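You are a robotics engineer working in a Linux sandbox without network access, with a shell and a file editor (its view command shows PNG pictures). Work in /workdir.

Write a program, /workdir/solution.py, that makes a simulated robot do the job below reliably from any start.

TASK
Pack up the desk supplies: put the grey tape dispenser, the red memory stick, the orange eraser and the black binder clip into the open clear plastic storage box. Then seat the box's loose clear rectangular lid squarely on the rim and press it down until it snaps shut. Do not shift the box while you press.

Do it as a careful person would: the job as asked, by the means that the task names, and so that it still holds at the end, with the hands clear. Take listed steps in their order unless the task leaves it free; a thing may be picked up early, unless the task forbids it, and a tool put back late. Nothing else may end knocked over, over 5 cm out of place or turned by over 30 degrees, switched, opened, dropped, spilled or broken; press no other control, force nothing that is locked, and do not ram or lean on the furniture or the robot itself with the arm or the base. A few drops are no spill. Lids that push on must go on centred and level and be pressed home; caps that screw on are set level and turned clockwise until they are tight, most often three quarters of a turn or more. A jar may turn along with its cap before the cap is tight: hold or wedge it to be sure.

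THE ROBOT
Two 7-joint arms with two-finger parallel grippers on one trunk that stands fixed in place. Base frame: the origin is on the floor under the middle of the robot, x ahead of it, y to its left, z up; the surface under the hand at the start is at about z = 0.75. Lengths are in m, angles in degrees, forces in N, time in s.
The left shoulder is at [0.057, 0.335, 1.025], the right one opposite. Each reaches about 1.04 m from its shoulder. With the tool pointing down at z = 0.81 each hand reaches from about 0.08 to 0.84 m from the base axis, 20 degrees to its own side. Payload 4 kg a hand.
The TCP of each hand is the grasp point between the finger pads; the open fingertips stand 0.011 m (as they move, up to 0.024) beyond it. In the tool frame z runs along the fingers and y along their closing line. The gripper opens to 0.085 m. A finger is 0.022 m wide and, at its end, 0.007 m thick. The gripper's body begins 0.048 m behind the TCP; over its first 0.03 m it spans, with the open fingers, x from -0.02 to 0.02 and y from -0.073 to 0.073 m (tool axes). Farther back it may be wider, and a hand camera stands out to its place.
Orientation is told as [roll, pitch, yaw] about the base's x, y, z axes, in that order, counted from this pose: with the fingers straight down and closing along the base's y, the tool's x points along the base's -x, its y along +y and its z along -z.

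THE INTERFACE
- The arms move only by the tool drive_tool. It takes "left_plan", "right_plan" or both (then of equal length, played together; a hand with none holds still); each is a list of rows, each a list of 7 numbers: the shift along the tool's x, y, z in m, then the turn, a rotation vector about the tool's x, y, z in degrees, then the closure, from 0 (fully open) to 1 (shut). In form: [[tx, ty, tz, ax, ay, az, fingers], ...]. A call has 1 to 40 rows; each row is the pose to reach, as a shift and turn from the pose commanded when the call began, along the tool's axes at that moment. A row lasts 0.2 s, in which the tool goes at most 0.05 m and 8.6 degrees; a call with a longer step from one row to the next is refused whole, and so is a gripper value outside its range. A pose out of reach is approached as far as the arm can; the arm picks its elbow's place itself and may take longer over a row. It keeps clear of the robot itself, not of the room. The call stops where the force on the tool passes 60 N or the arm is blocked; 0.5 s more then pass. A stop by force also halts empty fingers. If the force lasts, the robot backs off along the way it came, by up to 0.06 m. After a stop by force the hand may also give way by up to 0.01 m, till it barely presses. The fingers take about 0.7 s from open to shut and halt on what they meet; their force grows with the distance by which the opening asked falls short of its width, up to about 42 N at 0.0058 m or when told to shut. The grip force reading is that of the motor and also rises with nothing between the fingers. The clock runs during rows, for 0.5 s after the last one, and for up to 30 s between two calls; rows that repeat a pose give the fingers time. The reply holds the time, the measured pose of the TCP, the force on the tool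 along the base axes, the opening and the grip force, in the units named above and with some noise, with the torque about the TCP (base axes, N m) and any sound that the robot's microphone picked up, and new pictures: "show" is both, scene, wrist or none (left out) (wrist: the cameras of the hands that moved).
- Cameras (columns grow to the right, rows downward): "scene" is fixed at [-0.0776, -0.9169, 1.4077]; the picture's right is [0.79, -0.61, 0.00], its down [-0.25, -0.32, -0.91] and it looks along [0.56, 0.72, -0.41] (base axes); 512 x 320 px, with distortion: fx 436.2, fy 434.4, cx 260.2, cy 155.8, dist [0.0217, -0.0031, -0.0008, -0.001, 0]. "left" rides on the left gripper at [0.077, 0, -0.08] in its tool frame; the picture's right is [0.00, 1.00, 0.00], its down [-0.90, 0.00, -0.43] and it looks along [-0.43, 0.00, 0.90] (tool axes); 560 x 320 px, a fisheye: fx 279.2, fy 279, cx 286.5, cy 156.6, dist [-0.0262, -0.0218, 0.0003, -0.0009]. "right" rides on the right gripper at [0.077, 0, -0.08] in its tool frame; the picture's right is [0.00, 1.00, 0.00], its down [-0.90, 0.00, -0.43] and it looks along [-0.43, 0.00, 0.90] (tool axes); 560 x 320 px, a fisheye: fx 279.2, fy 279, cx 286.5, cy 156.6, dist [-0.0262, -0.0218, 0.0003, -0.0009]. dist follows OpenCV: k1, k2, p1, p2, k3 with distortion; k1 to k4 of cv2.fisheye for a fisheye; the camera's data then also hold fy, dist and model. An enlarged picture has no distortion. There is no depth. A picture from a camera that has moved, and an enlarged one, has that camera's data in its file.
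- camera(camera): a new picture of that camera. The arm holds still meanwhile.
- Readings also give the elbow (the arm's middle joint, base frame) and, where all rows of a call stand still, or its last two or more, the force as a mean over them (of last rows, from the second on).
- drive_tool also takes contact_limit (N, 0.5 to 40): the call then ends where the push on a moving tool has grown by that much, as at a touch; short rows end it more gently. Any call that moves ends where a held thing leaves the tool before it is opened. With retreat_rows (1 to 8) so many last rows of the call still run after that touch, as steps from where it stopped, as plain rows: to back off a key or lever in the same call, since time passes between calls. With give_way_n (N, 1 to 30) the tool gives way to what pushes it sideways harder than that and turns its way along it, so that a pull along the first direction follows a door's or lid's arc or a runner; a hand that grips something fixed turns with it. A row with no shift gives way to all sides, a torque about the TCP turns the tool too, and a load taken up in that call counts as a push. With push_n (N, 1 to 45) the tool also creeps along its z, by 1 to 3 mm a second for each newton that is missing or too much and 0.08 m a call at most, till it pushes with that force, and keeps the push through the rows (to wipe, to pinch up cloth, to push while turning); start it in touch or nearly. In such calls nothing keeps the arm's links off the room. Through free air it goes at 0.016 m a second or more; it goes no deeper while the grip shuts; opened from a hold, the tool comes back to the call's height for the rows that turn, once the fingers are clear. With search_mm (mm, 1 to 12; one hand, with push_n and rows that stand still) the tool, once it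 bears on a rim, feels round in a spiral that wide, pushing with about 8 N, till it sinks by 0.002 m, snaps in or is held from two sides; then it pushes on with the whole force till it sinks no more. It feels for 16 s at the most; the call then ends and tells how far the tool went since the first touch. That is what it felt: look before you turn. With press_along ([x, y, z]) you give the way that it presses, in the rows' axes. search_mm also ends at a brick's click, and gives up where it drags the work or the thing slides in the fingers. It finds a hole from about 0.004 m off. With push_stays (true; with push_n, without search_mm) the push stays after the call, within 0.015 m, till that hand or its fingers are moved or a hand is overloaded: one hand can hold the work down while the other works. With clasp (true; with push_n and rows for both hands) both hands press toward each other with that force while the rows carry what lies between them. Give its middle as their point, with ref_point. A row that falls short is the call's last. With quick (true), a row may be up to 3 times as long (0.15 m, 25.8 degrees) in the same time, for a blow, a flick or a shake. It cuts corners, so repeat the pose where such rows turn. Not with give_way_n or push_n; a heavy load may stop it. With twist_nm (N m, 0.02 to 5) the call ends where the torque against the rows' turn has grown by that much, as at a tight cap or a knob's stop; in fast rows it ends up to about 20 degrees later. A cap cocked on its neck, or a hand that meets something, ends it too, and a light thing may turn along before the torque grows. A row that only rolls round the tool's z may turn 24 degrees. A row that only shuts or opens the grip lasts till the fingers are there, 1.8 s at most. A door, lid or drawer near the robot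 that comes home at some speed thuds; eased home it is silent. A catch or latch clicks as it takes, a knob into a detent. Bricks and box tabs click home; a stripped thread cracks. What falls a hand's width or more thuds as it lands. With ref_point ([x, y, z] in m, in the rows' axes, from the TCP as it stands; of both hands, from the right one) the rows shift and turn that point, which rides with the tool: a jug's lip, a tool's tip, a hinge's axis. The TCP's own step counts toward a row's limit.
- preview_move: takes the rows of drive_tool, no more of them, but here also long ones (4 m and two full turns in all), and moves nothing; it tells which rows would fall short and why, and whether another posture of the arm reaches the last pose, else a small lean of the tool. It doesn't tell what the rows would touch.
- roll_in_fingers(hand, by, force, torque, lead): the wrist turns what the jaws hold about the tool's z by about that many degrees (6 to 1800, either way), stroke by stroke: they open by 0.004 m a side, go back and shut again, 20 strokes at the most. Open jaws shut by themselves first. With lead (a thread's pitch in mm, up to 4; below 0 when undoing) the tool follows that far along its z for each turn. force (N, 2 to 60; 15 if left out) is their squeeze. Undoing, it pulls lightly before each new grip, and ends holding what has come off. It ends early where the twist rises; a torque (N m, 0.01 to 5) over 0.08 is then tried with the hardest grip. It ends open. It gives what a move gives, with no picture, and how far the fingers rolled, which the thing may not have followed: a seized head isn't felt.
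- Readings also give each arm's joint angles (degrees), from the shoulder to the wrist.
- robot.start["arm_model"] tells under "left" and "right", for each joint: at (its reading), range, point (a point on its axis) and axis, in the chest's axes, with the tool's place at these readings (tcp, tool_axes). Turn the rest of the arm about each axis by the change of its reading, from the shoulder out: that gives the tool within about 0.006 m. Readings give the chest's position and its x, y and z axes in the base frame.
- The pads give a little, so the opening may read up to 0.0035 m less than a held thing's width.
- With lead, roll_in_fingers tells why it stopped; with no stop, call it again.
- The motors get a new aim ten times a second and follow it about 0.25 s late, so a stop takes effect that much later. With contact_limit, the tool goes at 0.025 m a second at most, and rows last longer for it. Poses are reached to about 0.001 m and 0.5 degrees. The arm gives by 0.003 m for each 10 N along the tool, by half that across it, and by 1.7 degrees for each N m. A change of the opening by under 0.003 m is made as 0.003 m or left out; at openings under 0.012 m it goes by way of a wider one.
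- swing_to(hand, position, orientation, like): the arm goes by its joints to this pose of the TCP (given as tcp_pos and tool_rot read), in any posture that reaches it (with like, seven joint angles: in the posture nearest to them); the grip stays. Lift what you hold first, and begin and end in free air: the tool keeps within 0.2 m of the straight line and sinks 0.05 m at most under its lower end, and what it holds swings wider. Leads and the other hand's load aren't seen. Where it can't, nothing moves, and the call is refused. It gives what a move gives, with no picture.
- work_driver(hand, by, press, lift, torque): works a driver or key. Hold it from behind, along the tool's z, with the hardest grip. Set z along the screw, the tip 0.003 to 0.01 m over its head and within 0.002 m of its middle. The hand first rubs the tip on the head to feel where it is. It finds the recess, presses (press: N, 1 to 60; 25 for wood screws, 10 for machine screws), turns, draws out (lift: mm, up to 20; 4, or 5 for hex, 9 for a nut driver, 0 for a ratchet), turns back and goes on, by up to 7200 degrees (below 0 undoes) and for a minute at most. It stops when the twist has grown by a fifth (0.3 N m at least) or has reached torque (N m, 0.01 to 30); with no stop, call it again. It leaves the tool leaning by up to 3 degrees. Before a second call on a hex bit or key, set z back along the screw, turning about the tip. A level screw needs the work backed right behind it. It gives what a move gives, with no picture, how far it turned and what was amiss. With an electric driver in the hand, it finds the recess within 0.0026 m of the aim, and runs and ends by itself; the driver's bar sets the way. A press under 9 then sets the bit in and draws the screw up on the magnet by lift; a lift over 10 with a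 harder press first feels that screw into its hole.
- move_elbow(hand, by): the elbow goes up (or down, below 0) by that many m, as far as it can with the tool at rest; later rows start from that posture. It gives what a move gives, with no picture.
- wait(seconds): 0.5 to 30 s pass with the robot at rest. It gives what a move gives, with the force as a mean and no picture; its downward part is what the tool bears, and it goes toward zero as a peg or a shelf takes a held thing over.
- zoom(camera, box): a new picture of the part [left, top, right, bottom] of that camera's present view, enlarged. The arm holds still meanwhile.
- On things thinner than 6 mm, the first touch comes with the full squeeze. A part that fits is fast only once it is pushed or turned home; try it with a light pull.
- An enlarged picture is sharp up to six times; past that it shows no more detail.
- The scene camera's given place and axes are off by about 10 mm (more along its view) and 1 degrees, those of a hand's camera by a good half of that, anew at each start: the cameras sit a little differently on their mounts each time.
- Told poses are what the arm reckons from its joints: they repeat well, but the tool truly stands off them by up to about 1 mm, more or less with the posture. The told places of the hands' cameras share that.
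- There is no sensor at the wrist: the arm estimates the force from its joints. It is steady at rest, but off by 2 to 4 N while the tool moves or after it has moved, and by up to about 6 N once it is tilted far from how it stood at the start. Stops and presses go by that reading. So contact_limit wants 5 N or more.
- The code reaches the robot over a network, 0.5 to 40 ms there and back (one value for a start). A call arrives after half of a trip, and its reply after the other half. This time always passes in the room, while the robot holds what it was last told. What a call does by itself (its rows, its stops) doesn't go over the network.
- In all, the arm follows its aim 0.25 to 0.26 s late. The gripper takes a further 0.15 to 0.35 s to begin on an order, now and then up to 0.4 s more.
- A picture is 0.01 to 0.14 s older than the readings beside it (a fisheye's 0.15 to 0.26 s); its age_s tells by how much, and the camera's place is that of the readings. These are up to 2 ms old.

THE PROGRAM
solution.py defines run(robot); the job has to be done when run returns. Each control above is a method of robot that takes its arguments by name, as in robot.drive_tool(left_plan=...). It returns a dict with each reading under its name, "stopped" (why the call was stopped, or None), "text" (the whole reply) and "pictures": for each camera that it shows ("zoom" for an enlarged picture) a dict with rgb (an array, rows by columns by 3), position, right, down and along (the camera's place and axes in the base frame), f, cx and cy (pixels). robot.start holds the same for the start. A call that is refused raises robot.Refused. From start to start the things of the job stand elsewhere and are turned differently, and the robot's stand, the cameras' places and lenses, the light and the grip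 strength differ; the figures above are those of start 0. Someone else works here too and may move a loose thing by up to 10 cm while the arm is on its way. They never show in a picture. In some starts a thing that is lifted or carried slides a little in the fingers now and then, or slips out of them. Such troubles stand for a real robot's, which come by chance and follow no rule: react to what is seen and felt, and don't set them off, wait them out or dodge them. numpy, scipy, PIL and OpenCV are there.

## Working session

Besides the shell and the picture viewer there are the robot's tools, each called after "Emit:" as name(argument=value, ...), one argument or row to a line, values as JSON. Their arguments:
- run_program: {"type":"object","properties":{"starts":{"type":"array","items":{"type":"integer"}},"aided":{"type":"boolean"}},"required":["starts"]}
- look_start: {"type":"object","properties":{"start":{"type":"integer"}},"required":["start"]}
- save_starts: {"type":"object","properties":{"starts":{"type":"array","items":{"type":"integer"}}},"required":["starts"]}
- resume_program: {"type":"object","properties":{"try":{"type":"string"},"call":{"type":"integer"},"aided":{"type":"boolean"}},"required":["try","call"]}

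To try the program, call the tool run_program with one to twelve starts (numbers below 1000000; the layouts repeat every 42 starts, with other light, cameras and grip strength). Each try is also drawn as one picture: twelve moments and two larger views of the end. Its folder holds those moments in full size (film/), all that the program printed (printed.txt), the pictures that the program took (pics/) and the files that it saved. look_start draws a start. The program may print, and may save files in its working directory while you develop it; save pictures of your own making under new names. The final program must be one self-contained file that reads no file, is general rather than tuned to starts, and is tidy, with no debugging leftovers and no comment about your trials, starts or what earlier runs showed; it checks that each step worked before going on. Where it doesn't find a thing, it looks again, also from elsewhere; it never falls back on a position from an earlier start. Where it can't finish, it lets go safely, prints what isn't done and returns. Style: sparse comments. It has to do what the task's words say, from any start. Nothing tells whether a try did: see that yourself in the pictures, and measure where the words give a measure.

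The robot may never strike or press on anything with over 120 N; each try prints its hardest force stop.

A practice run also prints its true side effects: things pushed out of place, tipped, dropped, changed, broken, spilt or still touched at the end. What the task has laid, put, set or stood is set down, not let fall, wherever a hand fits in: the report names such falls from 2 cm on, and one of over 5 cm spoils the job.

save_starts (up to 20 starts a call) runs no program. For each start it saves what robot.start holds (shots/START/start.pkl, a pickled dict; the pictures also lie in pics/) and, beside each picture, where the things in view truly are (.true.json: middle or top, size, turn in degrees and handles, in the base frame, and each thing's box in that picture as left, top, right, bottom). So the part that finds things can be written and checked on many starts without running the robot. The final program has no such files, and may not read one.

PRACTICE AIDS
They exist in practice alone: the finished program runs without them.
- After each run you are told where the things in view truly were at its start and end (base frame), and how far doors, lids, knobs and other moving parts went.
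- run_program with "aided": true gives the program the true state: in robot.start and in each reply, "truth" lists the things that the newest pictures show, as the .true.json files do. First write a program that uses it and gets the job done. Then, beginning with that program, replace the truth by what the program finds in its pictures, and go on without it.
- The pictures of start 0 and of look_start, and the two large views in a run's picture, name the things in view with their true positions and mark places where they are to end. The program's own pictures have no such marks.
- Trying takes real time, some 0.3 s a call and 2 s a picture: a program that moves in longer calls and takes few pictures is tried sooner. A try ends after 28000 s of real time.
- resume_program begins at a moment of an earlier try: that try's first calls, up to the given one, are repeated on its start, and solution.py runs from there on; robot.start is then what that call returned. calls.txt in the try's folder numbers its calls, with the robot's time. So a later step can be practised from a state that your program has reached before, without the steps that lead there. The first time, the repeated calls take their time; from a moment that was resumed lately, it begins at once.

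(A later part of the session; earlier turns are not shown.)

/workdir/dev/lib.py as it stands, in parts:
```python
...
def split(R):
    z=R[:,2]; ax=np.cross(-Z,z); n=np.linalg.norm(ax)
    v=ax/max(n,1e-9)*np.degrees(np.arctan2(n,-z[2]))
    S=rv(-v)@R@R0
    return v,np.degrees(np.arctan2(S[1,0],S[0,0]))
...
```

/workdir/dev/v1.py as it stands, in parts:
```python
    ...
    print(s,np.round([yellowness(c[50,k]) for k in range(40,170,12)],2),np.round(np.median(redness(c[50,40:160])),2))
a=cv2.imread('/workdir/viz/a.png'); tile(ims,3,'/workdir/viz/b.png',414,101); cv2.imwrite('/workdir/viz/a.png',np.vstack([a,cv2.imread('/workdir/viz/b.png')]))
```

View /workdir/viz/a.png

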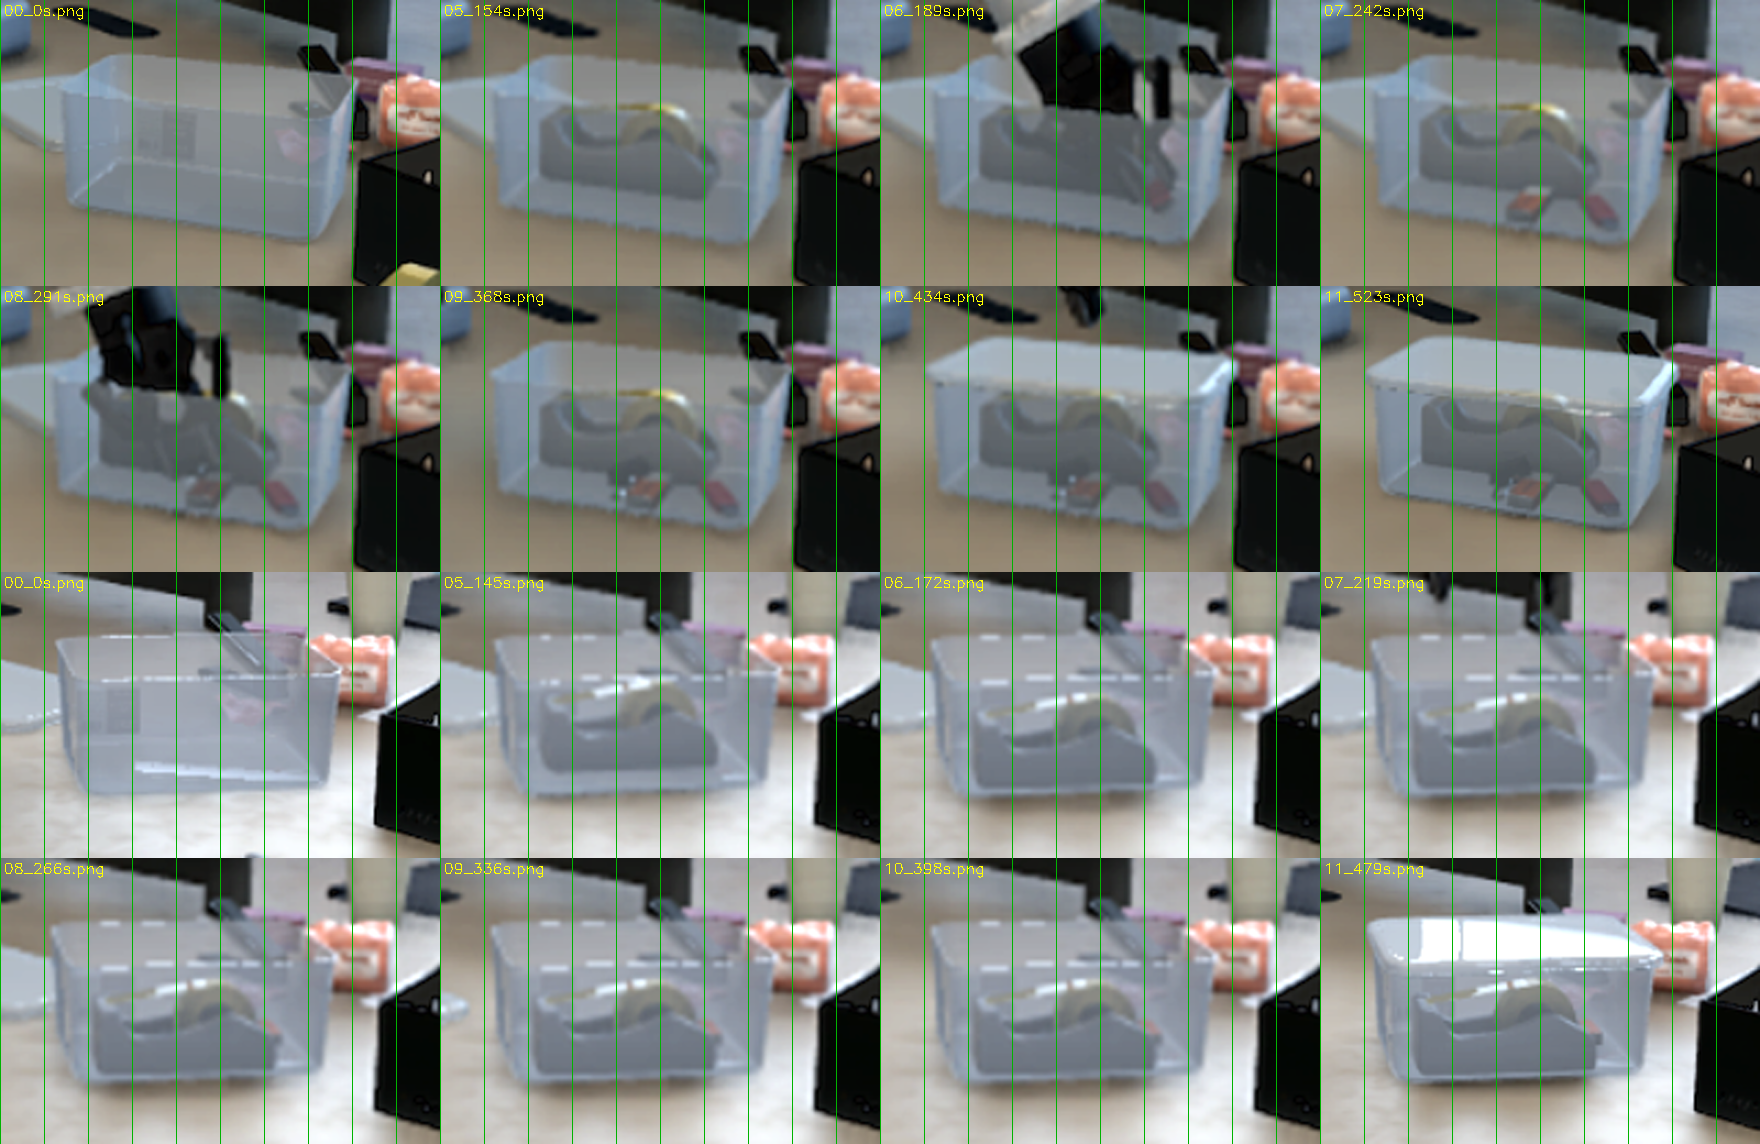

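View /workdir/viz/ends.png

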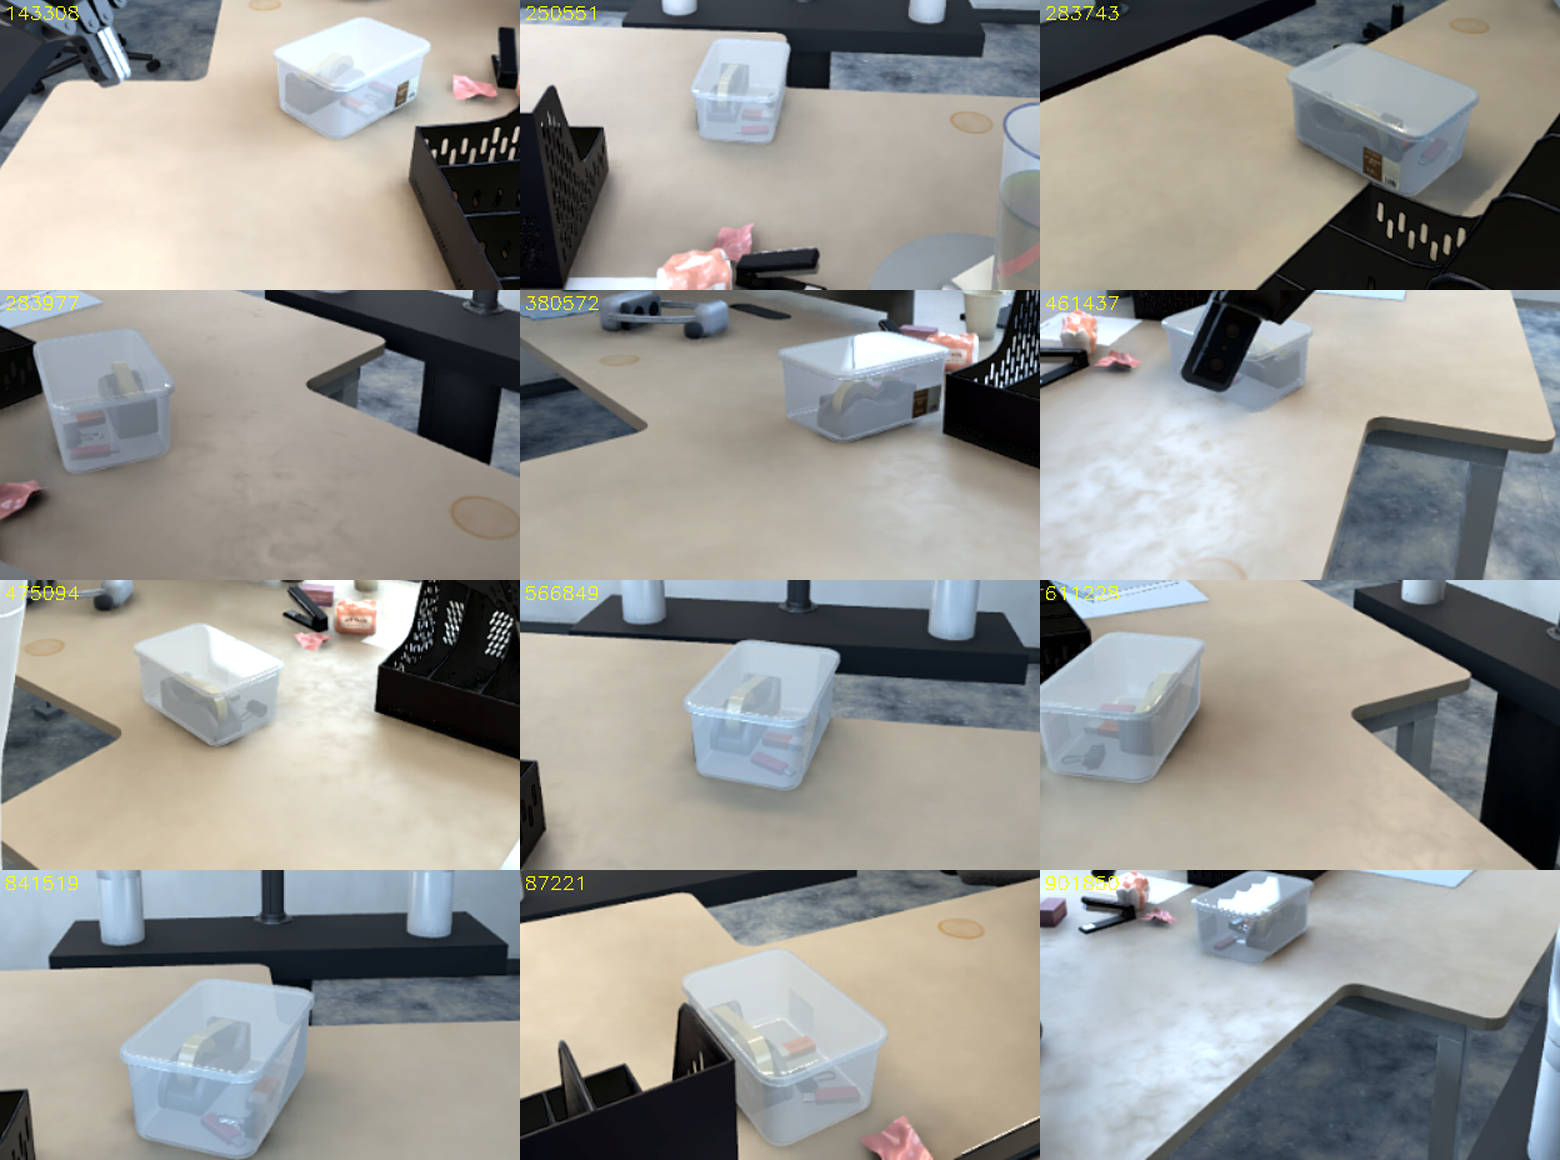

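```bash
cd /workdir && ls runs/097_start461437/pics | grep png | tail -22 | tr '\n' ' '; python - <<'E'
import cv2,numpy as np,glob
rows=[]
for run,(x0,y0,x1,y1) in (('097_start380572',(310,180,510,310)),('097_start461437',(180,160,380,290))):
    fs=sorted(glob.glob(f'/workdir/runs/{run}/film/*.png'))
    ims=[]
    for f in [fs[0]]+fs[5:]:
        im=cv2.imread(f)[y0:y1,x0:x1]
        im=cv2.resize(cv2.convertScaleAbs(im,alpha=1.5,beta=-40),None,fx=2.2,fy=2.2,interpolation=cv2.INTER_CUBIC)
        if '380572' in run:
            for x in range(0,im.shape[1],44): cv2.line(im,(x,0),(x,im.shape[0]),(0,180,0),1)
        cv2.putText(im,f.split('/')[-1],(3,15),0,.5,(0,255,255),1)
        ims.append(im)
    rows+= [np.hstack(ims[:4]),np.hstack(ims[4:])]
cv2.imwrite('/workdir/viz/a.png',np.vstack(rows))
ps=sorted(glob.glob('/workdir/runs/097_start461437/pics/*.png'))[-12:]
ims=[cv2.putText(cv2.resize(cv2.imread(p),(560,320)),p.split('/')[-1],(3,15),0,.5,(0,255,255),1) for p in ps]
cv2.imwrite('/workdir/viz/b.png',np.vstack([np.hstack(ims[i:i+3]) for i in range(0,12,3)]))
E
```

```text
127_left.png 131_left.png 136_left.png 143_right.png 145_right.png 148_left.png 151_left.png 160_right.png 163_left.png 165_left.png 174_right.png 178_left.png 181_left.png 195_right.png 198_left.png 201_left.png 209_right.png 213_left.png 215_left.png 224_right.png 227_left.png 230_left.png 
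```

View /workdir/viz/a.png

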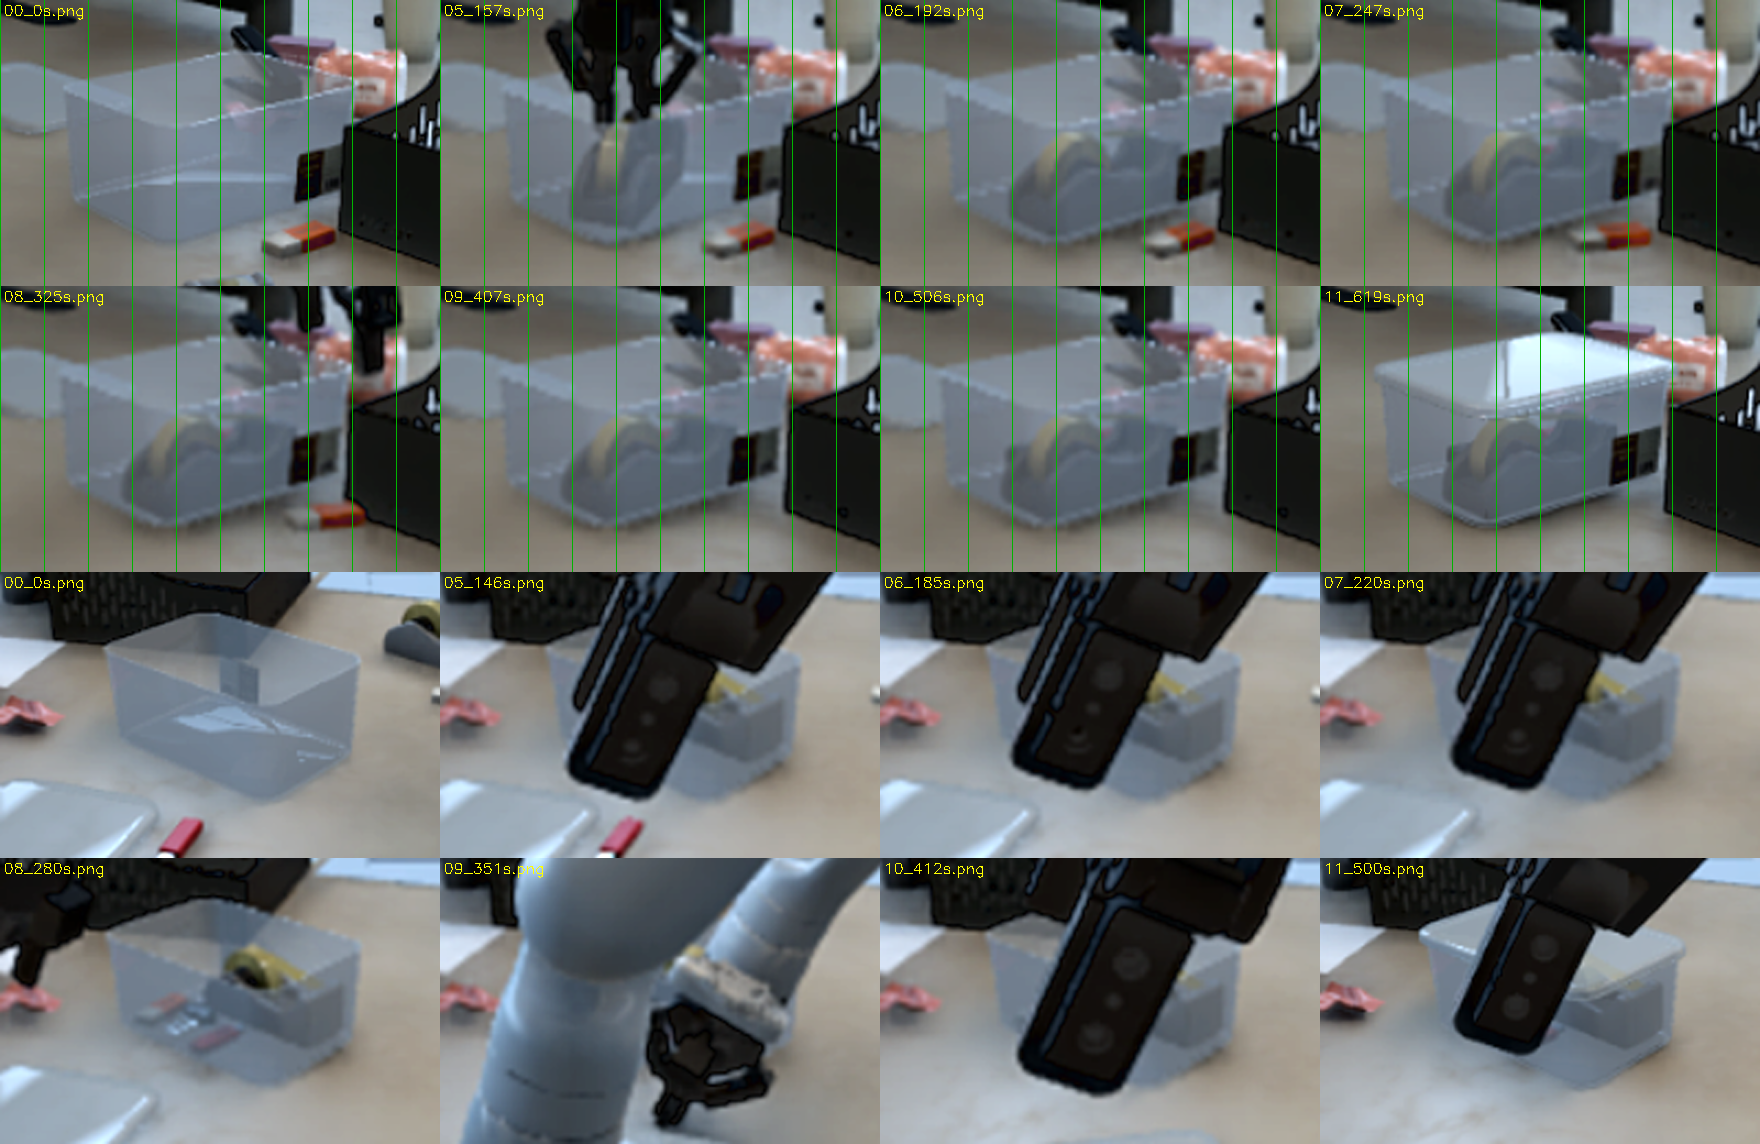

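View /workdir/viz/b.png

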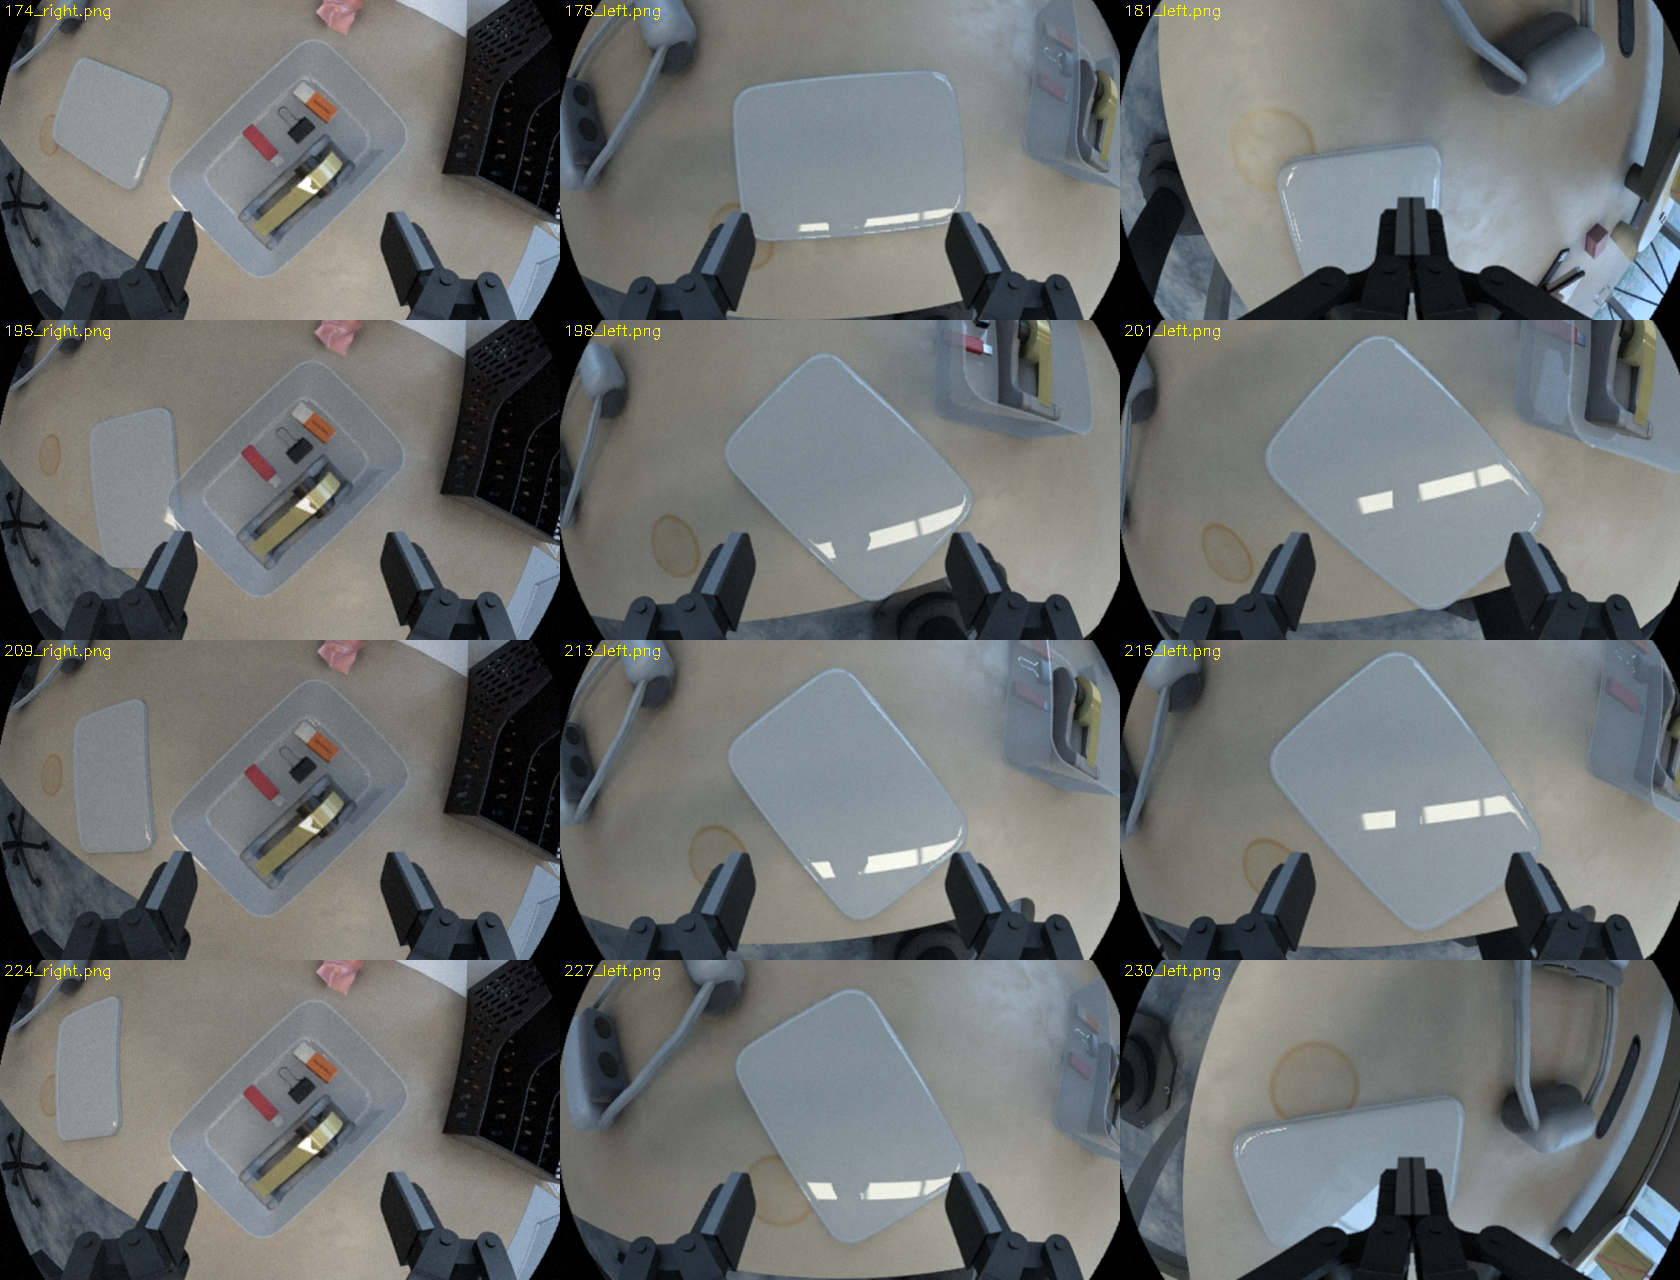

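```bash
cd /workdir && cmp solution.py final_v7.py && cmp solution.py runs/097_start901850/solution.py && echo "same as the tested file"; grep -nE "note\(|open\(|pickle|truth|DBG" solution.py; grep -nE "^(import|from) |print\(" solution.py; grep -n "#" solution.py | grep -v -- "-----" | cut -c1-170
```

```text
same as the tested file
5:from collections import namedtuple
6:from itertools import product
8:import cv2
9:import numpy as np
10:from scipy import ndimage
11:from scipy.optimize import least_squares
12:from scipy.spatial.transform import Rotation
159:            print("Refused:", refusal)
1700:        print("Stopped:", trouble)
1706:    print("Not done: " + ", ".join(undone) if undone else "The box is packed and shut.")
489:# The patch at each small item's rear end: its longer and shorter side, and the height it is seen at.
675:# The width between the pads, their turn from the item's sides, their places along it and the fingertips' height.
906:# A clasp spans the lid's length, its width or, least firmly, a diagonal; both cameras are on the left (0) or right (180).
1617:        push = -0.009 * UP - 0.005 * self.lean  # leaning fingers also shove the way they point
```

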